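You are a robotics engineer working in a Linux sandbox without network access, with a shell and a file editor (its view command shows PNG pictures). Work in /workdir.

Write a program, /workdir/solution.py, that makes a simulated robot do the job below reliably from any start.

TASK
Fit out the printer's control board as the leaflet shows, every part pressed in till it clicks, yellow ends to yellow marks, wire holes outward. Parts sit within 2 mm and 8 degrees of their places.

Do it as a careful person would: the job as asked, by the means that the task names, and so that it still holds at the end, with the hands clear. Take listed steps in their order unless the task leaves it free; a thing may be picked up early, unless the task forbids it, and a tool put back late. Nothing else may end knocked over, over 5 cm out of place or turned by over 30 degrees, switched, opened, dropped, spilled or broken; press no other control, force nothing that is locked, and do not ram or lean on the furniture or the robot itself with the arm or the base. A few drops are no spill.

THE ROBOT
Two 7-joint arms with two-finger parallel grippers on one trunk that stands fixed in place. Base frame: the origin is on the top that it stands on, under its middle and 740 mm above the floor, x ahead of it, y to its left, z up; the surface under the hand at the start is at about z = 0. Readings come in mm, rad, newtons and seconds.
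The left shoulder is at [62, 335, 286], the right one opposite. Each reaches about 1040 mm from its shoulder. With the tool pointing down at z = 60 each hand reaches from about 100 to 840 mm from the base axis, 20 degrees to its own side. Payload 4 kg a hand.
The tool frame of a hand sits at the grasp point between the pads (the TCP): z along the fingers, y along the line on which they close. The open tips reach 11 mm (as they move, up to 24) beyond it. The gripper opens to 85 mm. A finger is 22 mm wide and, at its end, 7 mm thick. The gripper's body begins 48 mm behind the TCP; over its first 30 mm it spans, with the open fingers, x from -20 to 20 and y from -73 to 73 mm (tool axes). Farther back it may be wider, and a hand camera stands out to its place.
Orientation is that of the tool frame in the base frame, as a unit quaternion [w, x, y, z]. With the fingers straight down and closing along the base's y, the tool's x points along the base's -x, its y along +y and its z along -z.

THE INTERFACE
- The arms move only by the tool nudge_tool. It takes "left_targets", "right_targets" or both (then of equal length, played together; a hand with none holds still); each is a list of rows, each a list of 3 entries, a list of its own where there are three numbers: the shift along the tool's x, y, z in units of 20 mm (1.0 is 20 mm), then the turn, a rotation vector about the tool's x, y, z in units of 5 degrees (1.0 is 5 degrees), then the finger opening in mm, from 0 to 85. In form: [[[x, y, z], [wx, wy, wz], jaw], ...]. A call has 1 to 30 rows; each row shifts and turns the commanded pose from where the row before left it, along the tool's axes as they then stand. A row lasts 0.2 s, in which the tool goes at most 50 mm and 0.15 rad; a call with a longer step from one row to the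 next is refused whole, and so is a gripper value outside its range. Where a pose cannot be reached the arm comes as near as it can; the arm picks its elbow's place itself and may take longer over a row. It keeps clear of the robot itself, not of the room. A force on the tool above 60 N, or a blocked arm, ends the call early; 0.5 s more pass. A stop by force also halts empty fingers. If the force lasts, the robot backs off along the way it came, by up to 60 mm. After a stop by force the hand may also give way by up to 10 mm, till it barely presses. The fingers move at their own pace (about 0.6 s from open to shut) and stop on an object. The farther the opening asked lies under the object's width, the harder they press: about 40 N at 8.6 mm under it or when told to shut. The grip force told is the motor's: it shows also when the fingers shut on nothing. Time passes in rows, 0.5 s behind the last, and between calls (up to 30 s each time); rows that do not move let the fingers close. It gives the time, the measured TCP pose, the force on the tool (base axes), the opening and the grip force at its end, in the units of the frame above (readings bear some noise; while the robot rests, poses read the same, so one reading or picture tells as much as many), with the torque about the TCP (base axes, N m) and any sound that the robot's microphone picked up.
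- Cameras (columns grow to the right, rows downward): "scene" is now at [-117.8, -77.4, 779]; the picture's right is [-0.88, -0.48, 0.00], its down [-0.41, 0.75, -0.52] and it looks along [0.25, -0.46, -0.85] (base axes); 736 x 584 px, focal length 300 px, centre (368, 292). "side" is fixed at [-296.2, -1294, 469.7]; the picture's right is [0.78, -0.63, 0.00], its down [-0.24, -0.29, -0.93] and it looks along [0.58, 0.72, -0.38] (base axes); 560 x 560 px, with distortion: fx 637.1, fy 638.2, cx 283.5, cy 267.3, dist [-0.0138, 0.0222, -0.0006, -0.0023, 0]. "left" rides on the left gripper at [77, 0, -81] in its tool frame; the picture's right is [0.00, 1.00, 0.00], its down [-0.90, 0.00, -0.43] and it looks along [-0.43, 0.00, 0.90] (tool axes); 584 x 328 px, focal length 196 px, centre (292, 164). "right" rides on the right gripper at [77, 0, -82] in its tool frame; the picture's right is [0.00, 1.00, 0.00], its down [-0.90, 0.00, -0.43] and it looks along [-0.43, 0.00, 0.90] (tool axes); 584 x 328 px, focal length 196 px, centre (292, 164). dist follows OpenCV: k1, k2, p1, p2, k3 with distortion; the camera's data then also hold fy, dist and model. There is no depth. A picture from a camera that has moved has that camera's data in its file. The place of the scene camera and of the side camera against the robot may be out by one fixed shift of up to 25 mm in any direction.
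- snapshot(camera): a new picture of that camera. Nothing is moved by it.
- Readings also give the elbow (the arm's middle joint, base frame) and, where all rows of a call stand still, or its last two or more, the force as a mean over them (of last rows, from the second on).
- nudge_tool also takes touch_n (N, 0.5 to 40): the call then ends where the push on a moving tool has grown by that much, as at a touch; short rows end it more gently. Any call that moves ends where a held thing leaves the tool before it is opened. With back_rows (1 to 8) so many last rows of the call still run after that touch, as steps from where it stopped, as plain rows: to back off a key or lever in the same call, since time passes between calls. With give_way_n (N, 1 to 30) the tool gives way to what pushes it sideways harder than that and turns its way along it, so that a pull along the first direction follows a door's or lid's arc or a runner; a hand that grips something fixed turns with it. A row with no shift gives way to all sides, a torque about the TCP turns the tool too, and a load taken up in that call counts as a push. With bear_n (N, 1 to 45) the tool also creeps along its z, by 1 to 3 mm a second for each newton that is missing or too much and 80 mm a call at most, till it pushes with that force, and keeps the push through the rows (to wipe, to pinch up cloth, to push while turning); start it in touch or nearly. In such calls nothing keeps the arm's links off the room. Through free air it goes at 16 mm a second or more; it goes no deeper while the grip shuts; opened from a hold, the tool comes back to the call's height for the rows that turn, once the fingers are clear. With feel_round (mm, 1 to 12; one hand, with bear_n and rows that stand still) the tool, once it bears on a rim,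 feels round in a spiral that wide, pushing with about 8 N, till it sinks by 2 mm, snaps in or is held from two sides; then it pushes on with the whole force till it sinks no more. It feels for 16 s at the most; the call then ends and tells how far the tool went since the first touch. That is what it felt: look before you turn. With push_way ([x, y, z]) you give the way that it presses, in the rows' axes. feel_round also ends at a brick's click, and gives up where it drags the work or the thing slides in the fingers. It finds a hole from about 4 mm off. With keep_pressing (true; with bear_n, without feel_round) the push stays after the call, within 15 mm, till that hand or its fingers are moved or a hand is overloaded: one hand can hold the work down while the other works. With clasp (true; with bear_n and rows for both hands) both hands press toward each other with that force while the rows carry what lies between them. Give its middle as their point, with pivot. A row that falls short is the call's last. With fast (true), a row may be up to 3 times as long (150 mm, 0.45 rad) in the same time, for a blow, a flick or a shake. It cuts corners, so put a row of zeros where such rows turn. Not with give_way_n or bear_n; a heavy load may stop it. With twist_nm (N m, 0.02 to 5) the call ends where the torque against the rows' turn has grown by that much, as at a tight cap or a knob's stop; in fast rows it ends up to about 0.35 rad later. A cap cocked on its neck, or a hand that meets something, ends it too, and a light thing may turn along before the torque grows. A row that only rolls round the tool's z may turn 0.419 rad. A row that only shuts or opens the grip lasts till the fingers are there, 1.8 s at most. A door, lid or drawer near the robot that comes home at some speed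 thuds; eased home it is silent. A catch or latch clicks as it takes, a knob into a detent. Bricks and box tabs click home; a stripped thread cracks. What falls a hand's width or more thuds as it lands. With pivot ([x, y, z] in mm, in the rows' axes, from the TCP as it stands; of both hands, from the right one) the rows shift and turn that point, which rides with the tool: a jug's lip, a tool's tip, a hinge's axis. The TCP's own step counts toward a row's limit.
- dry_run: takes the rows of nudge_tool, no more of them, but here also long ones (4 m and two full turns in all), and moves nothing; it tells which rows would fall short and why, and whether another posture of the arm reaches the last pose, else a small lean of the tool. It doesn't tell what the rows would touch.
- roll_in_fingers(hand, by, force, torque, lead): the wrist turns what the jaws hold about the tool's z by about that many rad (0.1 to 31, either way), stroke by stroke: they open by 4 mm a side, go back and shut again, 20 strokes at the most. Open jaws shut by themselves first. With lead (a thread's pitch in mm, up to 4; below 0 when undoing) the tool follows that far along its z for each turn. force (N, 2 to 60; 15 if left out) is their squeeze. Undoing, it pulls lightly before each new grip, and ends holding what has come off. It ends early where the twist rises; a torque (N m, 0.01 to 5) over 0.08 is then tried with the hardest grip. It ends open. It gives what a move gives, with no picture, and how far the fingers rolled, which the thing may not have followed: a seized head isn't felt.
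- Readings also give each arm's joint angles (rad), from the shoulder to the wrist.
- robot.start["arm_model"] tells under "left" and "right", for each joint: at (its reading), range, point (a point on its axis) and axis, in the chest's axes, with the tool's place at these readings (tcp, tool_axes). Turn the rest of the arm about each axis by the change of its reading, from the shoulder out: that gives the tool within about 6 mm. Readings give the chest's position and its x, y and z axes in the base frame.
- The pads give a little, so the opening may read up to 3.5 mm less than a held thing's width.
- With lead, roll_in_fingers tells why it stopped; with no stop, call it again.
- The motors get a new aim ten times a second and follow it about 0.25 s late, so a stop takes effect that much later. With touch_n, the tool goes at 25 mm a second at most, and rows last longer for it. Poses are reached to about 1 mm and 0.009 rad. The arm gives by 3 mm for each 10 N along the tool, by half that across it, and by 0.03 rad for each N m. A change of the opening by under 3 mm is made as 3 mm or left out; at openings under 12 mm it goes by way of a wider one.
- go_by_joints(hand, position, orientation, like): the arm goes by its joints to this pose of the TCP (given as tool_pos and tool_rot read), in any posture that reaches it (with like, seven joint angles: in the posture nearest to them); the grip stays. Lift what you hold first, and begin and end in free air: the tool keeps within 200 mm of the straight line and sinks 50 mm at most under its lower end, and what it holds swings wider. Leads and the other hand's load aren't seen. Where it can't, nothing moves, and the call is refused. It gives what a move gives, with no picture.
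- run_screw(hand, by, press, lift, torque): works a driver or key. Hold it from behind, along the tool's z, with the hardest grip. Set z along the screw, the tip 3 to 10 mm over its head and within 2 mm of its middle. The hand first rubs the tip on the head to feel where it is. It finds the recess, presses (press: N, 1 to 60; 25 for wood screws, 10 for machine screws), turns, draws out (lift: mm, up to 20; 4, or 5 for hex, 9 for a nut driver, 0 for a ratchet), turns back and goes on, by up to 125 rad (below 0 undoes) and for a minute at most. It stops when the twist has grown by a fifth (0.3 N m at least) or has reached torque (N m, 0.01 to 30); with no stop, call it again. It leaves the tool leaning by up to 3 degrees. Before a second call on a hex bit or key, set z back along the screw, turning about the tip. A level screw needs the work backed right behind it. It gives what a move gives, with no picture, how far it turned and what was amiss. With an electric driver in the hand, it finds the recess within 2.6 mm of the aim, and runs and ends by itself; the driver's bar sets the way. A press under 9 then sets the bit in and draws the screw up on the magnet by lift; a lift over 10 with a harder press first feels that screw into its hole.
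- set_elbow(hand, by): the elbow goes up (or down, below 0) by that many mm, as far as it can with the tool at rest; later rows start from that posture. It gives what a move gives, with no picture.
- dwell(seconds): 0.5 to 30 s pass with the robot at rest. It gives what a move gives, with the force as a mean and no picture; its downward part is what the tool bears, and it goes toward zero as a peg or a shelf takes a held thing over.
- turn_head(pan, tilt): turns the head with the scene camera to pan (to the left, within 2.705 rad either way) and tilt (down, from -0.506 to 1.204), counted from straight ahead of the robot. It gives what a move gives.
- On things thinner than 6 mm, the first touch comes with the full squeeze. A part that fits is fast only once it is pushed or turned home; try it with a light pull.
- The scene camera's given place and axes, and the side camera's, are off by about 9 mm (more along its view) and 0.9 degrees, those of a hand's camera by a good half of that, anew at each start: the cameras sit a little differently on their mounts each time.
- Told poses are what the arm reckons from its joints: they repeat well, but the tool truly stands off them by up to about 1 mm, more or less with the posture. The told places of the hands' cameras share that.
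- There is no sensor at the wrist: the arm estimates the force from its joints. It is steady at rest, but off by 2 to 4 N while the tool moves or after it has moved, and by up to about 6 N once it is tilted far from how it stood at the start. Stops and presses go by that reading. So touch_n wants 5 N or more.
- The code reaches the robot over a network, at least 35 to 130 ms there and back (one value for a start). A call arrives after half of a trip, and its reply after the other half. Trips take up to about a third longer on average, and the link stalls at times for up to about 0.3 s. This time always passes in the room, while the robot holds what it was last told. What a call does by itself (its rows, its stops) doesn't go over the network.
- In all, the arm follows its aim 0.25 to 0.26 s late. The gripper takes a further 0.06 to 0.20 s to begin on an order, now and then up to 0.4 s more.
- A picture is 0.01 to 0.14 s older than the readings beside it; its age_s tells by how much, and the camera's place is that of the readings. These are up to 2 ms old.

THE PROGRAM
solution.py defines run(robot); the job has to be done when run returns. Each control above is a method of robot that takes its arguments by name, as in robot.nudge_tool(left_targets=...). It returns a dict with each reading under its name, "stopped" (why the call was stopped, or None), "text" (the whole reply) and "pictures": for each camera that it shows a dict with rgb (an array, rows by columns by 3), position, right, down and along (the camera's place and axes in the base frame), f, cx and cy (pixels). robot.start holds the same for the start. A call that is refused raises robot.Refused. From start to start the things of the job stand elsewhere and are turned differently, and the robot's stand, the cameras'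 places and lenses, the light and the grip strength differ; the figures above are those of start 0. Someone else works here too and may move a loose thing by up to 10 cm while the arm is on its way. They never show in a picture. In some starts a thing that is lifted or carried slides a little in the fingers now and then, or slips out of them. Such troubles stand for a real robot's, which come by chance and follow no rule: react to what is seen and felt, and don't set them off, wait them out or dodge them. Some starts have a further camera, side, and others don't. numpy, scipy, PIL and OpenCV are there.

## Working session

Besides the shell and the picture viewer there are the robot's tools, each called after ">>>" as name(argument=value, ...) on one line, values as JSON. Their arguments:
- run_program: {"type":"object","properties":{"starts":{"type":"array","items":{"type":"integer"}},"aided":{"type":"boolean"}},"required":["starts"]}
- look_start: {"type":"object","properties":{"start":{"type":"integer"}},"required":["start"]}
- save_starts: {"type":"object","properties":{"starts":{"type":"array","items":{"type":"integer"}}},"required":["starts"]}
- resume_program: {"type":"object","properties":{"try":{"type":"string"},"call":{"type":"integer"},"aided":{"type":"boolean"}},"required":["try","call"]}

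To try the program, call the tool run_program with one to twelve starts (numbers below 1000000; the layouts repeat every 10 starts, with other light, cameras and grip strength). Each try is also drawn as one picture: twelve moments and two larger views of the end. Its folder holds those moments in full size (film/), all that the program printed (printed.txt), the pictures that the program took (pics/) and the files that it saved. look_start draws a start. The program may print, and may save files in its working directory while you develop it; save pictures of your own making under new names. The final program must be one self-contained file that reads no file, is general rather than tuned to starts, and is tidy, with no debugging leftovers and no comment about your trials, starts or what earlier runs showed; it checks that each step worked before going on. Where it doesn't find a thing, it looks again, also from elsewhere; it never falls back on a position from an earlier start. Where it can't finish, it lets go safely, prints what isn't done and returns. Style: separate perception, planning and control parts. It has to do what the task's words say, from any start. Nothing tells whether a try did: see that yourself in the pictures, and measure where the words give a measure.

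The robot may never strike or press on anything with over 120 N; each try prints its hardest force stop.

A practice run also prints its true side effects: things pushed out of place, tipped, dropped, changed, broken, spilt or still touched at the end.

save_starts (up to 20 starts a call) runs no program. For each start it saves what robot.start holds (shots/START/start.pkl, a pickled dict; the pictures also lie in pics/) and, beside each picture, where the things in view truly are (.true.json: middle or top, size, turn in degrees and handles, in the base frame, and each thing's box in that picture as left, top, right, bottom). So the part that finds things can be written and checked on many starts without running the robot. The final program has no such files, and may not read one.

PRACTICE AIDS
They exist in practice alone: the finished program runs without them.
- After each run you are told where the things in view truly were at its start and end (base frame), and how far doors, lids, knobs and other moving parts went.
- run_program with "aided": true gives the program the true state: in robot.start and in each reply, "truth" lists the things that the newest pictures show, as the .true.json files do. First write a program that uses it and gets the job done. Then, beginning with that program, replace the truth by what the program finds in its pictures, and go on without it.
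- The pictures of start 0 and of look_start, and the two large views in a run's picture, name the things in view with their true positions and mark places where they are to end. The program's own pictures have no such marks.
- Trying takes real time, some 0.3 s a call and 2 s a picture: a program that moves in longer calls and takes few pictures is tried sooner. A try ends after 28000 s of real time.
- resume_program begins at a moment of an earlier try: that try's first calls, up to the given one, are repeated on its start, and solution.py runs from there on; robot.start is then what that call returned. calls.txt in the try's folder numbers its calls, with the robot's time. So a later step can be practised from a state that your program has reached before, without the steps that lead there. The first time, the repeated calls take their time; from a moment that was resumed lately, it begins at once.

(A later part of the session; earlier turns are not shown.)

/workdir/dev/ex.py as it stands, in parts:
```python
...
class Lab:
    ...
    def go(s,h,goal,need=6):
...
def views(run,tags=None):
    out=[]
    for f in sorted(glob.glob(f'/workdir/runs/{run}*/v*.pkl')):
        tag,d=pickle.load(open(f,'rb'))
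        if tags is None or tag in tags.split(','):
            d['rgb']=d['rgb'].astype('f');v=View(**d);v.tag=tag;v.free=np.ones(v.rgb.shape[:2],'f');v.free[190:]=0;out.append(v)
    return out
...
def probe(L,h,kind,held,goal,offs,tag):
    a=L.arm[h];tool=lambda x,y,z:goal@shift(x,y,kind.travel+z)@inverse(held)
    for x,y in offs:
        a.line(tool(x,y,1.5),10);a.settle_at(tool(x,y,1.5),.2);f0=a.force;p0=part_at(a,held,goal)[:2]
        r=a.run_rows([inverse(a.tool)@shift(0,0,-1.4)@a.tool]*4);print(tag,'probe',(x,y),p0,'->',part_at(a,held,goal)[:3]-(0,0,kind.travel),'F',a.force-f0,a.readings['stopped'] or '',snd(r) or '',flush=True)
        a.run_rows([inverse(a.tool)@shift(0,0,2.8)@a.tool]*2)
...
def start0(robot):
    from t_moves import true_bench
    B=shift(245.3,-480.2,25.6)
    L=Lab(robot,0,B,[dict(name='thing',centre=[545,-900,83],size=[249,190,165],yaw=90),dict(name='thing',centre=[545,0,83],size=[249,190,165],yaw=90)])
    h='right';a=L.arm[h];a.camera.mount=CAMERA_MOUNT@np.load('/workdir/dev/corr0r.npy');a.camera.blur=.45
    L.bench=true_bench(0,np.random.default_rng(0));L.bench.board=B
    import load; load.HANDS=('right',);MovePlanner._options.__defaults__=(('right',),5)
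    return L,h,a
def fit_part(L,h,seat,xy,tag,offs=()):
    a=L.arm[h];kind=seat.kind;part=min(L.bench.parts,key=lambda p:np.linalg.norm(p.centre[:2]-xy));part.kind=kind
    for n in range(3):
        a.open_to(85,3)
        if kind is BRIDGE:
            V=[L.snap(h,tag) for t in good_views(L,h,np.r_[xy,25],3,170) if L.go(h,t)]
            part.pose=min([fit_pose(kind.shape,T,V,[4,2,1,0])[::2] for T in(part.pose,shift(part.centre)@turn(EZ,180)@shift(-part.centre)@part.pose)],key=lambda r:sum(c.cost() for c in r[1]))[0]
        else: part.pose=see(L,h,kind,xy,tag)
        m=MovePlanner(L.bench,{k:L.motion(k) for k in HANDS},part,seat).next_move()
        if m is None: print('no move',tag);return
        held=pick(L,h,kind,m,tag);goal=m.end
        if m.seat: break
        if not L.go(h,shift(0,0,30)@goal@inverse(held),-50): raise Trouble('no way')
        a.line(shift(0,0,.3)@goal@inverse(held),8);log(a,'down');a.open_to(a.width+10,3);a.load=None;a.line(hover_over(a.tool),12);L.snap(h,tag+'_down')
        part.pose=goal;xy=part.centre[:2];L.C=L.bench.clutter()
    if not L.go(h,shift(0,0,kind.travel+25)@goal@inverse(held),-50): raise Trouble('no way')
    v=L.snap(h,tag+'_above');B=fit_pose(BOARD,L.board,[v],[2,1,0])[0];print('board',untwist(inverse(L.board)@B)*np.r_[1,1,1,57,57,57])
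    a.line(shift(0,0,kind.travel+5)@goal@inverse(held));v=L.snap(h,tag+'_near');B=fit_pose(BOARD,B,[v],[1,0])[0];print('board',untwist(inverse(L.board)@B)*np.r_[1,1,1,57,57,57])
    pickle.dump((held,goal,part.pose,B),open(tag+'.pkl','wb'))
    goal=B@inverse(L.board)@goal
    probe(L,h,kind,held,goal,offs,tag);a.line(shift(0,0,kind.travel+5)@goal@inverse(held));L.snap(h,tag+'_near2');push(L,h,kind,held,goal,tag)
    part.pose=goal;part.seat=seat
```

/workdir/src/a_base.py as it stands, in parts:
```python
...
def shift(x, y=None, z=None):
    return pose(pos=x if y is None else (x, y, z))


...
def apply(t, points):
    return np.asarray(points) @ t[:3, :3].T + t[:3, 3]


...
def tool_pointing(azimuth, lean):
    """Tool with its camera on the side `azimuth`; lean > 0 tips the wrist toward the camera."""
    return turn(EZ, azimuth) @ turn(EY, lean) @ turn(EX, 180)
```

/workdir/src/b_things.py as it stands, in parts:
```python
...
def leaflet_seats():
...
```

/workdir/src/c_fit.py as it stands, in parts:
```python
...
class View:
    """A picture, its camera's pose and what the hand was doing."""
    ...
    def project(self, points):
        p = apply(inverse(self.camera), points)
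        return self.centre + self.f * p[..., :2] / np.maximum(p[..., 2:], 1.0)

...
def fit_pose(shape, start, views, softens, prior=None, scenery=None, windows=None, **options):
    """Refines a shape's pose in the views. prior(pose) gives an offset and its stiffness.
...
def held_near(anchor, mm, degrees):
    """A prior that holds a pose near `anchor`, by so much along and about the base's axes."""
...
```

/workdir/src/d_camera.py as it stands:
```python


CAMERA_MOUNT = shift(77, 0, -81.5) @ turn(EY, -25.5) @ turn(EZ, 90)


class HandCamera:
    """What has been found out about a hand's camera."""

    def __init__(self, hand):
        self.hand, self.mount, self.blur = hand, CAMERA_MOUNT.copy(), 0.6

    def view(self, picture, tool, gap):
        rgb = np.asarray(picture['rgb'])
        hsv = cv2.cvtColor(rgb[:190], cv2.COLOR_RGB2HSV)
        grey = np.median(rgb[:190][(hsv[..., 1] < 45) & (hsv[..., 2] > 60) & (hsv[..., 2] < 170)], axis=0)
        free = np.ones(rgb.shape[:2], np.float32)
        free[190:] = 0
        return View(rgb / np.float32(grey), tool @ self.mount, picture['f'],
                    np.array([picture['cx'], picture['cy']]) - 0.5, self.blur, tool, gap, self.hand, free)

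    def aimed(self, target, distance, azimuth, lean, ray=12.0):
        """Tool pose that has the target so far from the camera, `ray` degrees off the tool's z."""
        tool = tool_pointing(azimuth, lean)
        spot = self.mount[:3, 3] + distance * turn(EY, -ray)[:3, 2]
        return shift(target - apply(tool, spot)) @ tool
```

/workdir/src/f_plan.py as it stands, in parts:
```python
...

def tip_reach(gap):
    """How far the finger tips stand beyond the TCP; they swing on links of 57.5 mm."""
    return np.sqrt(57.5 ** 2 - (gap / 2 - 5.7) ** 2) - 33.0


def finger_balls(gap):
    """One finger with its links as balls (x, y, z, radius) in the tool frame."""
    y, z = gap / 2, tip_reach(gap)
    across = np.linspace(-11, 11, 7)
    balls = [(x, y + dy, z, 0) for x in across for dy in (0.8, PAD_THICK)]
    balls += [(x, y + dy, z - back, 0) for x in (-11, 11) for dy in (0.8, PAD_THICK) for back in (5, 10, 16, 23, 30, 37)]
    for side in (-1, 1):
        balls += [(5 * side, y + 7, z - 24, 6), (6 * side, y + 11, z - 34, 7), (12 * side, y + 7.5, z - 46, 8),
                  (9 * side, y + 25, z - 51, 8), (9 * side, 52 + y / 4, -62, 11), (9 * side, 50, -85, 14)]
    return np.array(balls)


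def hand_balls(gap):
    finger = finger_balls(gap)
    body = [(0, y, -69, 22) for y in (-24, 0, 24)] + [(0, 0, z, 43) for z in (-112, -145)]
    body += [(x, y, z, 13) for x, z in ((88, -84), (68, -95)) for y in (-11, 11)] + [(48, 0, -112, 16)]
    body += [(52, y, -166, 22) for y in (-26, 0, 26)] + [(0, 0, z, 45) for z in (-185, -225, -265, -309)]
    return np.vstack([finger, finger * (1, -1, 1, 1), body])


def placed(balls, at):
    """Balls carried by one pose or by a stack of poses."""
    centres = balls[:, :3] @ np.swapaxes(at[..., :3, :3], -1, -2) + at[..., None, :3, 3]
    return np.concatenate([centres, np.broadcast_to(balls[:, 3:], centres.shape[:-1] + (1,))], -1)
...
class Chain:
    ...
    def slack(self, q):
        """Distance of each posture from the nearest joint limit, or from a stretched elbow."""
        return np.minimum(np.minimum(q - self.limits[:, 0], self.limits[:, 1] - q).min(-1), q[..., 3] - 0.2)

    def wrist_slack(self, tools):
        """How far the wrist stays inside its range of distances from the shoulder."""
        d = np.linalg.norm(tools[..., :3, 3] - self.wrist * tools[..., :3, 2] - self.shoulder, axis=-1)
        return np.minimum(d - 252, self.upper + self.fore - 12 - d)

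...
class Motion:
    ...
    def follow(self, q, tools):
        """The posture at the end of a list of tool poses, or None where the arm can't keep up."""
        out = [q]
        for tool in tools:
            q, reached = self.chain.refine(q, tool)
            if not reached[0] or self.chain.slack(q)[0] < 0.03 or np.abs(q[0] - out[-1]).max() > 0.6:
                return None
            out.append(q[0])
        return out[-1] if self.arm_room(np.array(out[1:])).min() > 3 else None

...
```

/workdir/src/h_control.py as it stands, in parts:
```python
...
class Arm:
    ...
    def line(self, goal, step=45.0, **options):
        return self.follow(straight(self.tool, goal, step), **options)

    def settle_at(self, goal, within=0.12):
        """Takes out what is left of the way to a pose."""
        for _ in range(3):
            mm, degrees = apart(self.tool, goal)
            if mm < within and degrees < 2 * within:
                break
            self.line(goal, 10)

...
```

```bash
cd /workdir; python3 - <<'EOF'
p='/workdir/src/d_camera.py';s=open(p).read()
s=s.replace('''class HandCamera:''','''def tip_reach(gap):
    """How far the finger tips stand beyond the TCP; they swing on links of 57.5 mm."""
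    return np.sqrt(57.5 ** 2 - (gap / 2 - 5.7) ** 2) - 33.0


def gripper_blocks(gap):
    """Convex blocks, in the tool frame, that cover the gripper as its camera sees it. The pads come first."""
    y, z = gap / 2, tip_reach(gap)

    def prism(x, *outline):
        return np.array([(side * x, *corner) for side in (-1, 1) for corner in outline])
    finger = [prism(11, (y, z), (y + 7, z), (y + 7, z - 38), (y, z - 38)),
              prism(7.5, (y + 6, z - 3), (y + 10, z - 4), (y + 14, z - 25), (y + 19, z - 42), (y + 6, z - 52)),
              prism(13.5, (y + 2, z - 41), (y + 8, z - 34), (y + 28, z - 44), (y + 33, z - 50), (y + 4, z - 57)),
              prism(19.5, (y + 1, z - 44), (y + 8, z - 38), (y + 15, z - 45), (20, -84), (6, -80)),
              prism(8, (y + 21, z - 47), (y + 33, z - 45), (74 + y / 20, -72), (58, -95), (20, -80))]
    return [block * (1, side, 1) for block in finger for side in (1, -1)] + [prism(30, (-38, -62), (38, -62), (38, -90), (-38, -90))]


def clear_of_gripper(view, margin):
    """Mask of the pixels that the gripper leaves free."""
    hidden = np.zeros(view.rgb.shape[:2], np.uint8)
    for block in gripper_blocks(view.gap):
        cv2.fillConvexPoly(hidden, cv2.convexHull(np.rint(view.project(apply(view.tool, block))).astype(np.int32)), 1)
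    return 1 - cv2.dilate(hidden, np.ones((2 * margin + 1,) * 2, np.uint8)).astype(np.float32)


class HandCamera:''')
a=s.index("        free = np.ones(rgb");b=s.index("    def aimed")
s=s[:a]+'''        view = View(rgb / np.float32(grey), tool @ self.mount, picture['f'],
                    np.array([picture['cx'], picture['cy']]) - 0.5, self.blur, tool, gap, self.hand)
        view.free = clear_of_gripper(view, 3)
        return view

'''+s[b:]
open(p,'w').write(s)
p='/workdir/src/f_plan.py';s=open(p).read()
a=s.index("def tip_reach");b=s.index("def finger_balls");s=s[:a]+s[b:]
s=s.replace("np.minimum(d - 252,","np.minimum(d - 264,")
s=s.replace("""        out = [q]
        for tool in tools:""","""        out, least = [q], min(0.03, self.chain.slack(q) - 0.03)
        for tool in tools:""").replace("self.chain.slack(q)[0] < 0.03 or","self.chain.slack(q)[0] < least or")
open(p,'w').write(s)
p='/workdir/dev/ex.py';s=open(p).read()
s=s.replace("v.free=np.ones(v.rgb.shape[:2],'f');v.free[190:]=0;","v.free=clear_of_gripper(v,3);")
s=s.replace("B=fit_pose(BOARD,L.board,[v],[2,1,0])[0]","B=fit_pose(BOARD,L.board,[v],[1,0],prior=held_near(L.board,1,.1))[0]").replace("B=fit_pose(BOARD,B,[v],[1,0])[0]","B=fit_pose(BOARD,B,[v],[1,0],prior=held_near(L.board,1,.1))[0]")
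s=s.replace("a.line(tool(x,y,1.5),10);a.settle_at(tool(x,y,1.5),.2)","a.line(tool(x,y,1.5),10);a.settle_at(tool(x,y,1.5),.3)")
open(p,'w').write(s)
EOF
cat > solution.py <<'EOF'
import sys; sys.path.insert(0,'/workdir/dev')
from ex import *
def run(robot):
    L,h,a=start0(robot);S=leaflet_seats()
    L.go('left',shift(300,330,350)@tool_pointing(180,0))
    offs=[(0,0),(.8,0),(-.8,0),(0,.8),(0,-.8),(1.6,0),(-1.6,0),(0,1.6),(0,-1.6)]
    for x in[(S[4],(333,-113),'extr'),(S[5],(181,-902),'fuse'),(S[9],(45,-510),'radio'),(S[14],(383,-822),'bridge')]:
        fit_part(L,h,*x,offs)
    print('.\n'*700)
EOF
```

```text
(no output)
```

>>> run_program(starts=[0])

```text
start 0: the program crashed; ended at 75 s after 40 calls; force stops 0; side effects: board driver4 is still touched; picture: runs/013_start0/film.png
truly, at the start (base frame, mm): stepper driver middle [417.0, -192.0, 7.0], turned 49.0 degrees; stepper driver middle [424.0, -365.0, 7.0], turned 24.0 degrees; stepper driver middle [408.0, -408.0, 11.0], turned 83.0 degrees; stepper driver middle [322.0, -328.0, 11.0], turned 50.0 degrees; extruder driver middle [333.0, -113.0, 7.0], turned -85.0 degrees; blade fuse middle [375.0, -690.0, 3.0], turned 108.0 degrees; blade fuse middle [358.0, -499.0, 3.0], turned -17.0 degrees; blade fuse middle [181.0, -902.0, 3.0], turned -89.0 degrees; wide terminal block middle [367.0, -305.0, 7.0], turned -101.0 degrees; wide terminal block middle [89.0, -889.0, 7.0], turned 110.0 degrees; narrow terminal block middle [114.0, -608.0, 6.0], turned 147.0 degrees; narrow terminal block middle [346.0, -608.0, 6.0], turned 30.0 degrees; plug-in relay middle [92.0, -133.0, 8.0], turned -164.0 degrees; radio module middle [45.0, -510.0, 8.0], turned 140.0 degrees; fan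 bridge middle [383.0, -822.0, 16.0], turned -95.0 degrees; parts holder middle [220.0, -720.0, 7.0], turned -90.0 degrees
truly, at the end (base frame, mm): stepper driver middle [417.0, -192.0, 7.0], turned 49.0 degrees; stepper driver middle [424.0, -365.0, 7.0], turned 24.0 degrees; stepper driver middle [408.0, -408.0, 11.0], turned 83.0 degrees; stepper driver middle [322.0, -328.0, 11.0], turned 50.0 degrees; extruder driver middle [649.0, -164.0, 404.0], turned 25.0 degrees; blade fuse middle [375.0, -690.0, 3.0], turned 108.0 degrees; blade fuse middle [358.0, -499.0, 3.0], turned -17.0 degrees; blade fuse middle [181.0, -902.0, 3.0], turned -89.0 degrees; wide terminal block middle [367.0, -305.0, 7.0], turned -101.0 degrees; wide terminal block middle [89.0, -889.0, 7.0], turned 110.0 degrees; narrow terminal block middle [114.0, -608.0, 6.0], turned 147.0 degrees; narrow terminal block middle [346.0, -608.0, 6.0], turned 30.0 degrees; plug-in relay middle [92.0, -133.0, 8.0], turned -164.0 degrees; radio module middle [45.0, -510.0, 8.0], turned 140.0 degrees; fan bridge middle [383.0, -822.0, 16.0], turned -95.0 degrees; broken fan middle [305.0, 300.0, 8.0], turned -102.0 degrees
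located [1587, 2402, 2525, 2781] [ 333.67 -113.28    6.36] [   6.87 -135.63 -112.56]
extr grasp 0 6.933156996157774 [2.29 4.  ] 68.62098105967897 32.0 cam z 121.74893790894244
hover fix [ 0.1  -0.36  0.07]
at grasp pos [328.7 -87.3  19.8] F [-1.3 -2.1  0.3] M [ 0.01 -0.24  0.36] gap 24.5 0.1 None []
[-0.7  -0.64 -0.33]
closed pos [329.1 -86.8  20.2] F [-2.6 -1.4  0.5] M [-0.02 -0.29  0.49] gap 13.3 35.0 None []
go_by_joints was refused: it found no way there; nothing moved [ 397.15 -581.46   65.09]
Traceback (most recent call last):
  File "solution.py", line 8, in run
    fit_part(L,h,*x,offs)
    ~~~~~~~~^^^^^^^^^^^^^
  File "/workdir/dev/ex.py", line 149, in fit_part
    if not L.go(h,shift(0,0,30)@goal@inverse(held),-50): raise Trouble('no way')
                                                         ^^^^^^^^^^^^^^^^^^^^^^^
load.Trouble: no way
```

```bash
cd /workdir/runs/013_start0; grep -v '^\.*$' printed.txt | cut -c1-170 | sed 's/  */ /g'
```

```text
located [1587, 2402, 2525, 2781] [ 333.67 -113.28 6.36] [ 6.87 -135.63 -112.56]
extr grasp 0 6.933156996157774 [2.29 4. ] 68.62098105967897 32.0 cam z 121.74893790894244
hover fix [ 0.1 -0.36 0.07]
at grasp pos [328.7 -87.3 19.8] F [-1.3 -2.1 0.3] M [ 0.01 -0.24 0.36] gap 24.5 0.1 None []
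[-0.7 -0.64 -0.33]
closed pos [329.1 -86.8 20.2] F [-2.6 -1.4 0.5] M [-0.02 -0.29 0.49] gap 13.3 35.0 None []
go_by_joints was refused: it found no way there; nothing moved [ 397.15 -581.46 65.09]
Traceback (most recent call last):
 File "solution.py", line 8, in run
 fit_part(L,h,*x,offs)
 ~~~~~~~~^^^^^^^^^^^^^
 File "/workdir/dev/ex.py", line 149, in fit_part
 if not L.go(h,shift(0,0,30)@goal@inverse(held),-50): raise Trouble('no way')
 ^^^^^^^^^^^^^^^^^^^^^^^
load.Trouble: no way
```

```bash
cd /workdir/runs/013_start0; tail -7 mycalls.txt | cut -c1-420 | sed 's/  */ /g'
```

```text
nudge_tool right 0.5s t=66.0 [328.7 -87.3 19.8] q [ 1.42 1.38 0.57 1.24 0.09 1.62 -2.49] F [-1.3 -2.1 0.3] gap 24.5 None {}
nudge_tool right 1.2s t=67.5 [329.1 -86.8 20.2] q [ 1.42 1.38 0.57 1.24 0.09 1.63 -2.49] F [-2.6 -1.4 0.5] gap 13.3 None {}
nudge_tool right 1.5s t=68.6 [329. -86.5 80.4] q [ 1.44 1.27 0.6 1.3 0.13 1.67 -2.45] F [-2.5 -2. -1.5] gap 13.3 None {}
nudge_tool right 0.9s t=69.5 [329.4 -86.5 120.4] q [ 1.45 1.19 0.62 1.32 0.16 1.71 -2.42] F [-2.1 -2.9 -1.5] gap 13.3 None {}
go_by_joints right 3.2s t=72.7 [419.1 -48. 293. ] q [ 1.14 0.22 0.75 1.77 -0.45 1.01 -2.23] F [-0.2 -0.1 0.2] gap 13.3 None {'like': array([ 1.14, 0.22, 0.76, 1.77, -0.45, 1.01, -2.23])}
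go_by_joints right 2.8s t=75.2 [ 625.1 -173.3 420.3] q [ 0.52 0.1 0.42 1.81 -0.8 0.42 -2.23] F [-1.9 -0.7 0. ] gap 13.3 None {'like': array([ 0.53, 0.1 , 0.43, 1.82, -0.8 , 0.42, -2.23])}
go_by_joints right REFUSED go_by_joints was refused: it found no way there; nothing moved from [ 0.52 0.1 0.42 1.81 -0.8 0.42 -2.23] [ 625.1 -173.3 420.3] {'position': array([ 638.22, -486.56, 558.75]), 'orientation': array([ 0.63, 0.21, 0.75, -0.05]), 'like': array([-0.09, -0.01, 0.1 , 1.86, -1.15, -0.17, -2.22])}
```

```bash
cd /workdir; ls; wc -l src/* dev/*.py; cat src/a_base.py src/b_shapes.py src/b_things.py
```

```text
dev
kin0.py
listtruth.py
mont.py
pics
runs
shots
solution.py
src
start0
    81 src/a_base.py
   114 src/b_shapes.py
   187 src/b_things.py
   203 src/c_fit.py
    52 src/d_camera.py
   319 src/f_plan.py
   124 src/g_grasp.py
   220 src/g_moves.py
   104 src/h_control.py
    36 dev/ba0.py
    55 dev/board_fit.py
    30 dev/board_fit2.py
    17 dev/crops.py
    22 dev/dimfit.py
   158 dev/ex.py
    16 dev/he0.py
    35 dev/load.py
    85 dev/parts0.py
    25 dev/parts1.py
    16 dev/sheet.py
    15 dev/t_grasp.py
    19 dev/t_mask.py
    34 dev/t_moves.py
    10 dev/t_off.py
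    12 dev/t_plan.py
    13 dev/truth.py
     8 dev/vs.py
   106 dev/xlib.py
  2116 total
"""Fits out the printer's control board: drivers, fuses, relay, radio, terminal blocks, fan bridge.

Parts of the program, in order: geometry, shapes of the things, perception, planning, control.
Lengths are in mm. A pose is a 4x4 matrix; a part's own z points up when it sits on the board.
"""
import functools
import itertools
from dataclasses import dataclass, field

import cv2
import numpy as np
from scipy import ndimage
from scipy.spatial import ConvexHull
from scipy.spatial.transform import Rotation

# ======================================================================================
# Geometry
# ======================================================================================

EX, EY, EZ = np.eye(3)


def pose(rot=None, pos=(0, 0, 0)):
    out = np.eye(4)
    if rot is not None:
        out[:3, :3] = rot
    out[:3, 3] = pos
    return out


def shift(x, y=None, z=None):
    return pose(pos=x if y is None else (x, y, z))


def turn(axis, degrees):
    return pose(Rotation.from_rotvec(np.asarray(axis, float) * np.radians(degrees)).as_matrix())


def inverse(t):
    return pose(t[:3, :3].T, -t[:3, :3].T @ t[:3, 3])


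def apply(t, points):
    return np.asarray(points) @ t[:3, :3].T + t[:3, 3]


def twist(v):
    """The pose of a small motion: a shift, then a rotation vector."""
    return pose(Rotation.from_rotvec(v[3:]).as_matrix(), v[:3])


def untwist(t):
    return np.r_[t[:3, 3], Rotation.from_matrix(t[:3, :3]).as_rotvec()]


def apart(a, b):
    """Distance in mm and angle in degrees between two poses."""
    v = untwist(inverse(a) @ b)
    return np.linalg.norm(v[:3]), np.degrees(np.linalg.norm(v[3:]))


def blend(a, b, share):
    rot = Rotation.from_matrix(a[:3, :3].T @ b[:3, :3]).as_rotvec()
    return pose(a[:3, :3] @ Rotation.from_rotvec(rot * share).as_matrix(),
                a[:3, 3] + share * (b[:3, 3] - a[:3, 3]))


def straight(a, b, step=45.0):
    """Poses along the straight way from a to b, `step` mm or its like in turn apart."""
    mm, degrees = apart(a, b)
    count = int(max(mm, degrees * 5.6) / step) + 1
    return [blend(a, b, (i + 1) / count) for i in range(count)]


def unit(v):
    return v / np.linalg.norm(v)


def tool_pointing(azimuth, lean):
    """Tool with its camera on the side `azimuth`; lean > 0 tips the wrist toward the camera."""
    return turn(EZ, azimuth) @ turn(EY, lean) @ turn(EX, 180)


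# ======================================================================================
# Shapes of the things
# ======================================================================================

# Colour against the bench top's grey, least and most brightness, most white sheen.
PALETTE = {
    'any': ((1.0, 1.0, 1.0), 0.0, 3.0, 0.0),
    'pcb': ((0.42, 0.85, 0.55), 0.4, 1.4, 0.4),
    'black': ((0.5, 0.5, 0.5), 0.1, 1.5, 0.0),
    'hole': ((0.2, 0.2, 0.2), 0.1, 2.5, 0.0),
    'metal': ((1.4, 1.4, 1.4), 0.4, 1.8, 0.0),
    'white': ((1.8, 1.75, 1.65), 0.5, 1.3, 0.0),
    'yellow': ((1.8, 1.5, 0.3), 0.5, 1.3, 0.5),
    'gold': ((1.5, 1.1, 0.3), 0.3, 1.4, 0.3),
    'red': ((1.6, 0.3, 0.25), 0.5, 1.4, 0.6),
    'blue': ((0.35, 0.65, 1.5), 0.5, 1.4, 0.6),
    'navy': ((0.25, 0.5, 1.0), 0.25, 1.6, 0.3),
    'purple': ((0.65, 0.35, 0.95), 0.35, 1.4, 0.3),
    'orange': ((1.9, 1.0, 0.45), 0.4, 1.3, 0.4),
    'green': ((0.8, 1.55, 0.8), 0.35, 1.3, 0.4),
    'pink': ((1.6, 1.0, 1.15), 0.35, 1.3, 0.2),
    'pins': ((1.1, 0.9, 0.55), 0.25, 1.8, 0.4),
}
MATERIAL = {name: i for i, name in enumerate(PALETTE)}
COLOURS = np.array([v[0] for v in PALETTE.values()], np.float32)
SHADES = np.array([v[1:] for v in PALETTE.values()], np.float32)
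CORNER_BITS = np.array(list(itertools.product((0, 1), repeat=3)))
FACE_CORNERS = np.array([[0, 1, 3, 2], [4, 5, 7, 6], [0, 1, 5, 4], [2, 3, 7, 6], [0, 2, 6, 4], [1, 3, 7, 5]])


def nearest_shade(colours, materials):
    """The nearest look that a material can take, lit or shaded and with some sheen."""
    base, (least, most, sheen) = COLOURS[materials], np.moveaxis(SHADES[materials], -1, 0)
    tint = base - base.mean(-1, keepdims=True)
    scale = np.clip((colours * tint).sum(-1) / ((tint ** 2).sum(-1) + 1e-6), least, most)
    white = np.clip(colours.mean(-1) - scale * base.mean(-1), 0, sheen)[..., None]
    scale = np.clip(((colours - white) * base).sum(-1) / (base ** 2).sum(-1), least, most)
    return scale[..., None] * base + white


@dataclass
class Box:
    """Middle in x and y, size in x and y, bottom and top. A box with a `face` is a print on it."""
    material: str
    x: float
    y: float
    dx: float
    dy: float
    z0: float
    z1: float
    bevel: float = 0.0
    taper: tuple = (0.0, 0.0, 0.0)
    face: int = None
    group: str = ''

    def hull(self, low, high):
        """Corner points of the box with its bevels and its pointed lower end."""
        if not self.bevel and not any(self.taper):
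            return None
        points = []
        for bits in CORNER_BITS:
            corner, inward = np.where(bits, high, low), 1 - 2 * bits
            cuts = (1 - np.eye(3)) * self.bevel
            if any(self.taper) and not bits[2]:
                cuts = np.array([[*self.taper[:2], 0], [self.bevel, 0, self.taper[2]], [0, self.bevel, self.taper[2]]])
            points.extend(corner + inward * cuts)
        return np.array(points)


def mark(material, x, y, dx, dy, z, group=''):
    return Box(material, x, y, dx, dy, z, z + 0.01, face=5, group=group)


class Shape:
    """A rigid thing made of boxes that can be painted back to front."""

    def __init__(self, boxes):
        self.boxes = boxes
        self.low = np.array([(b.x - b.dx / 2, b.y - b.dy / 2, b.z0) for b in boxes])
        self.high = np.array([(b.x + b.dx / 2, b.y + b.dy / 2, b.z1) for b in boxes])
        self.corners = np.where(CORNER_BITS, self.high[:, None], self.low[:, None])
        self.outline = np.where(CORNER_BITS, self.high.max(0), self.low.min(0))
        self.radius = np.linalg.norm(self.outline[-1] - self.outline[0]) / 2
        self.hulls = [b.hull(low, high) for b, low, high in zip(boxes, self.low, self.high)]
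        self.has_face = np.array([[b.face in (None, face) for face in range(6)] for b in boxes])
        self.material = [MATERIAL[b.material] for b in boxes]
        names = [b.material + b.group for b in boxes]
        self.group = [names.index(name) for name in names]
        self.tree = self._split(np.arange(len(boxes)))

    def _split(self, members):
        if len(members) == 1:
            return int(members[0])
        best = None
        for axis in range(3):
            order = members[np.argsort(self.low[members, axis] + self.high[members, axis])]
            below = np.maximum.accumulate(self.high[order, axis])[:-1]
            above = np.minimum.accumulate(self.low[order, axis][::-1])[::-1][1:]
            score = np.minimum(above - below + 1e-6, 0) - 1e-9 * np.abs(np.arange(len(below)) - len(below) / 2)
            i = int(score.argmax())
            if best is None or score[i] > best[0]:
                best = (score[i], axis, (above[i] + below[i]) / 2, order[:i + 1], order[i + 1:])
        return best[1], best[2], self._split(best[3]), self._split(best[4])

    def back_to_front(self, eye):
        stack = [self.tree]
        while stack:
            node = stack.pop()
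            if isinstance(node, int):
                yield node
            else:
                stack.extend(node[2:] if eye[node[0]] < node[1] else node[:1:-1])


def pin_rows(y, length=6.0):
    boxes = []
    for side in (-y, y):
        boxes += [Box('black', 0, side, 20.2, 2.4, 0, 2.5)]
        boxes += [Box('pins', (i - 3.5) * 2.54, side, 0.64, 0.64, -length, 0) for i in range(8)]
    return boxes


def driver_shape(colour):
    return Shape([Box('purple', 0, 0, 20.2, 15.2, 2.5, 4.1), Box(colour, 2, 0, 12.9, 11, 4.1, 16),
                  Box('yellow', -7.7, 0, 4.2, 10, 4.1, 6.3)] + pin_rows(6.35))


def radio_shape():
    return Shape([Box('navy', 0, 0, 26, 25, 2.5, 4.1), Box('metal', 2, 0, 18, 16, 4.1, 10, bevel=0.4),
                  Box('yellow', -10.5, 0, 4, 12, 4.1, 6)] + pin_rows(11))


def fuse_shape(colour):
    boxes = [Box(colour, 0, 0, 18.5, 4.3, 0, 11, bevel=0.3), Box(colour, 0, 0, 19, 5.6, 11, 13, bevel=0.3, group='cap')]
    for side in (-1, 1):
        boxes += [Box('metal', side * 4.6, 0, 5.2, 0.7, -6.5, 0, taper=(1, 0, 1)),
                  Box('any', 0, side * 2.155, 8, 0.01, 3, 8.5, face=2 + (side > 0))]
    return Shape(boxes)


def relay_shape():
    boxes = [Box('white', 0, 0, 19, 15.6, 0, 16, bevel=0.8)]
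    for side in (-1, 1):
        boxes += [Box('metal', side * 6, 0, 0.8, 6, -6, 0, taper=(0, 1, 1)),
                  Box('any', 0, side * 7.805, 13, 0.01, 6, 10, face=2 + (side > 0))]
    return Shape(boxes)


def terminal_shape(colour, poles):
    width = 5.08 * poles
    boxes = [Box(colour, 0, 0, 13.6, width + 2.1, 0, 14, bevel=0.7),
             Box(colour, 0, 0, 6.7, width - 2, -8, 0, taper=(0.9, 0.9, 1.5), group='tongue')]
    for y in (np.arange(poles) - (poles - 1) / 2) * 5.08:
        boxes += [mark('any', 0, y, 3.6, 3.6, 14), Box('hole', -6.805, y, 0.01, 3.2, 2.9, 7.7, face=0)]
    return Shape(boxes)


def bridge_shape():
    boxes = [Box('orange', 0, 0, 32, 176.4, 28.2, 31.1, bevel=0.4)]
    for side in (-1, 1):
        boxes += [Box('orange', 0, side * 82.2, 32, 12, 0, 28.2, group=f'leg{side}'),
                  Box('black', 0, side * 40, 30, 30, 31.1, 39, group=f'fan{side}'), mark('any', 0, side * 40, 26, 26, 39)]
    return Shape(boxes)


def board_shape():
    boxes = [Box('pcb', 0.2, 0, 123.5, 191.4, -1.6, 0), Box('any', -6.4, 0, 19, 19, 0, 1), mark('any', 8, 0, 6, 32, 0)]
    for y in (-60, -30, 0, 30, 60):
        boxes += [Box('black', 35.6, y, 23.2, 17.9, 0, 8.5, group=f'driver{y}'), mark('yellow', 21.5, y, 4.3, 16.1, 0, str(y)),
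                  mark('any', 16.5, y, 3.6, 18, 0), mark('any', 52, y, 7, 10, 0), Box('any', 55, y - 15, 7, 7, 0, 7)]
        boxes += [mark('hole', 35.9, y + side, 18.5, 0.95, 8.5) for side in (-6.35, 6.35)]
    boxes += [Box('black', -4.1, -70, 23.8, 26.9, 0, 8.5, group='radio'), mark('yellow', -18.5, -70, 4.3, 16, 0)]
    boxes += [mark('hole', -4.1, -70 + side, 18.6, 0.95, 8.5) for side in (-11, 11)]
    boxes += [Box('black', -6, -30, 21.9, 17.9, 0, 8, group='relay'), mark('any', -20.5, -30, 5, 18, 0)]
    boxes += [mark('hole', -6 + side, -30, 0.95, 6.2, 8) for side in (-6, 6)]
    for y, colour in ((30, 'yellow'), (54, 'blue'), (78, 'red')):
        boxes += [Box('black', -4.1, y, 21.6, 9, 0, 8.9, group=colour), mark(colour, -20.2, y, 6.5, 15.1, 0, 'label'),
                  mark('any', -20.2, y, 3, 10, 0.01)]
        boxes += [mark('hole', -4.1 + side, y, 5.3, 0.9, 8.9) for side in (-4.6, 4.6)]
    for y, colour, width in ((-62, 'green', 13.3), (-22, 'green', 13.3), (22, 'orange', 23.4), (66, 'orange', 23.4)):
        boxes += [Box(colour, -48, y, 12, width, 0, 10, group=str(y)), mark('hole', -48, y, 7.05, width - 5.1, 10, str(y)),
                  mark('any', -58, y, 4, 22, 0)]
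    for side in (-1, 1):
        boxes += [Box('black', 35.9, side * 84.1, 11.6, 6.5, 0, 9, group=f'post{side}')]
        boxes += [Box('any', x, side * 91, 6, 6, 0, 2) for x in (-58, 58)]
    return Shape(boxes)


BOARD = board_shape()


@dataclass(eq=False)
class Handle:
    """A block of a part that the fingers can close on, along one of the part's axes."""
    axis: int
    low: tuple
    high: tuple

    def __post_init__(self):
        self.middle = (np.array(self.low) + self.high) / 2
        self.width = self.high[self.axis] - self.low[self.axis]


def handles(axes, half_x, half_y, z0, z1, x=0.0, y=0.0):
    return [Handle('xyz'.index(a), (x - half_x, y - half_y, z0), (x + half_x, y + half_y, z1)) for a in axes]


@dataclass(eq=False)
class Kind:
    """A sort of part. Its frame is that of its seat on the board; `travel` is how far it goes into it."""
    name: str
    shape: Shape
    colour: str
    handles: list
    travel: float
    reversible: bool = False

    def __post_init__(self):
        shape = self.shape
        self.middle, self.top = shape.outline.mean(0), shape.outline[-1, 2]
        volumes = np.prod(shape.high - shape.low, axis=1)
        self.weight_at = volumes @ (shape.low + shape.high) / 2 / volumes.sum()
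        points = np.vstack([corners if hull is None else hull for corners, hull, volume
                            in zip(shape.corners, shape.hulls, volumes) if volume > 1.5])
        self.hull = points[ConvexHull(points).vertices]
        self.rests, self.steady_rests = [], []
        for down in np.unique(ConvexHull(self.hull).equations[:, :3].round(3), axis=0):
            rest = self.set_down(pose(Rotation.align_vectors([-EZ], [down])[0].as_matrix()))
            steadiness = self._tipping_angle(rest)
            if steadiness > 6 and all(rest[2, :3] @ other[2, :3] < 0.996 for other in self.rests):
                self.rests.append(rest)
                self.steady_rests += [rest] * (steadiness > 20)

    def _tipping_angle(self, rest):
        points, weight = apply(rest, self.hull), apply(rest, self.weight_at)
        foot = cv2.convexHull(points[points[:, 2] < 0.1, :2].astype(np.float32))
        return float(np.degrees(np.arctan2(cv2.pointPolygonTest(foot, weight[:2].tolist(), True), weight[2])))

    def set_down(self, at):
        """The pose moved so that the part's middle is over the origin and it touches z = 0."""
        at = pose(at[:3, :3])
        x, y, _ = apply(at, self.middle)
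        return shift(-x, -y, -apply(at, self.hull)[:, 2].min()) @ at

    def balls(self):
        """The part as a few balls, in its own frame."""
        half = self.shape.outline[-1] - self.middle
        count = int(np.ceil(half[1] / 16))
        ys = (2 * np.arange(count) + 1 - count) * half[1] / count
        return np.array([(*(self.middle + y * EY), np.linalg.norm(half / (1, count, 1))) for y in ys])


def driver_kind(name, colour):
    return Kind(name, driver_shape(colour), colour, handles('xy', 6.45, 5.5, 4.1, 16, x=2) + handles('xy', 10.1, 7.6, 0, 4.1), 6)


def fuse_kind(name, colour):
    return Kind(name, fuse_shape(colour), colour, handles('x', 9.4, 2.15, 0, 13) + handles('y', 9.25, 2.5, 0, 13), 6.5, True)


def terminal_kind(name, colour, poles):
    return Kind(name, terminal_shape(colour, poles), colour, handles('xy', 6.8, 2.54 * poles + 1.05, 0, 14), 8)


STEPPER = driver_kind('stepper driver', 'navy')
EXTRUDER = driver_kind('extruder driver', 'gold')
FUSE_20, FUSE_15, FUSE_10 = fuse_kind('20 A fuse', 'yellow'), fuse_kind('15 A fuse', 'blue'), fuse_kind('10 A fuse', 'red')
RELAY = Kind('relay', relay_shape(), 'white', handles('xy', 9.5, 7.8, 0, 16), 6, True)
RADIO = Kind('radio module', radio_shape(), 'navy', handles('xy', 9, 8, 4.1, 10, x=2) + handles('xy', 13, 12.5, 0, 4.1), 6)
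NARROW = terminal_kind('narrow terminal block', 'green', 2)
WIDE = terminal_kind('wide terminal block', 'orange', 4)
BRIDGE = Kind('fan bridge', bridge_shape(), 'orange',
              handles('x', 16, 14, 28.2, 31.1) + handles('y', 16, 6, 0, 28, y=82.2) + handles('y', 16, 6, 0, 28, y=-82.2), 9, True)
KINDS = (STEPPER, EXTRUDER, FUSE_20, FUSE_15, FUSE_10, RELAY, RADIO, NARROW, WIDE, BRIDGE)


@dataclass(eq=False)
class Seat:
    """A place on the board, and the step of the leaflet that fills it."""
    step: int
    label: str
    kind: Kind
    place: tuple
    filled: bool = False

    @property
    def pose(self):
        return shift(self.place)


def leaflet_seats():
    seats = [Seat(2, label, STEPPER, (35.9, y, 8.5)) for label, y in (('X', 60), ('Y', 30), ('Z1', 0), ('Z2', -30))]
    seats += [Seat(2, 'E', EXTRUDER, (35.9, -60, 8.5))]
    seats += [Seat(3, label, kind, (-4.1, y, 8.9))
              for label, kind, y in (('20A', FUSE_20, 30), ('15A', FUSE_15, 54), ('10A', FUSE_10, 78))]
    seats += [Seat(4, 'RELAY', RELAY, (-6, -30, 8)), Seat(5, 'RADIO', RADIO, (-4.1, -70, 8.5))]
    seats += [Seat(6, label, kind, (-48, y, 10))
              for label, kind, y in (('FAN', NARROW, -62), ('HOT END', NARROW, -22), ('BED', WIDE, 22), ('POWER', WIDE, 66))]
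    return seats + [Seat(7, 'FANS', BRIDGE, (35.9, 0, 0))]
```

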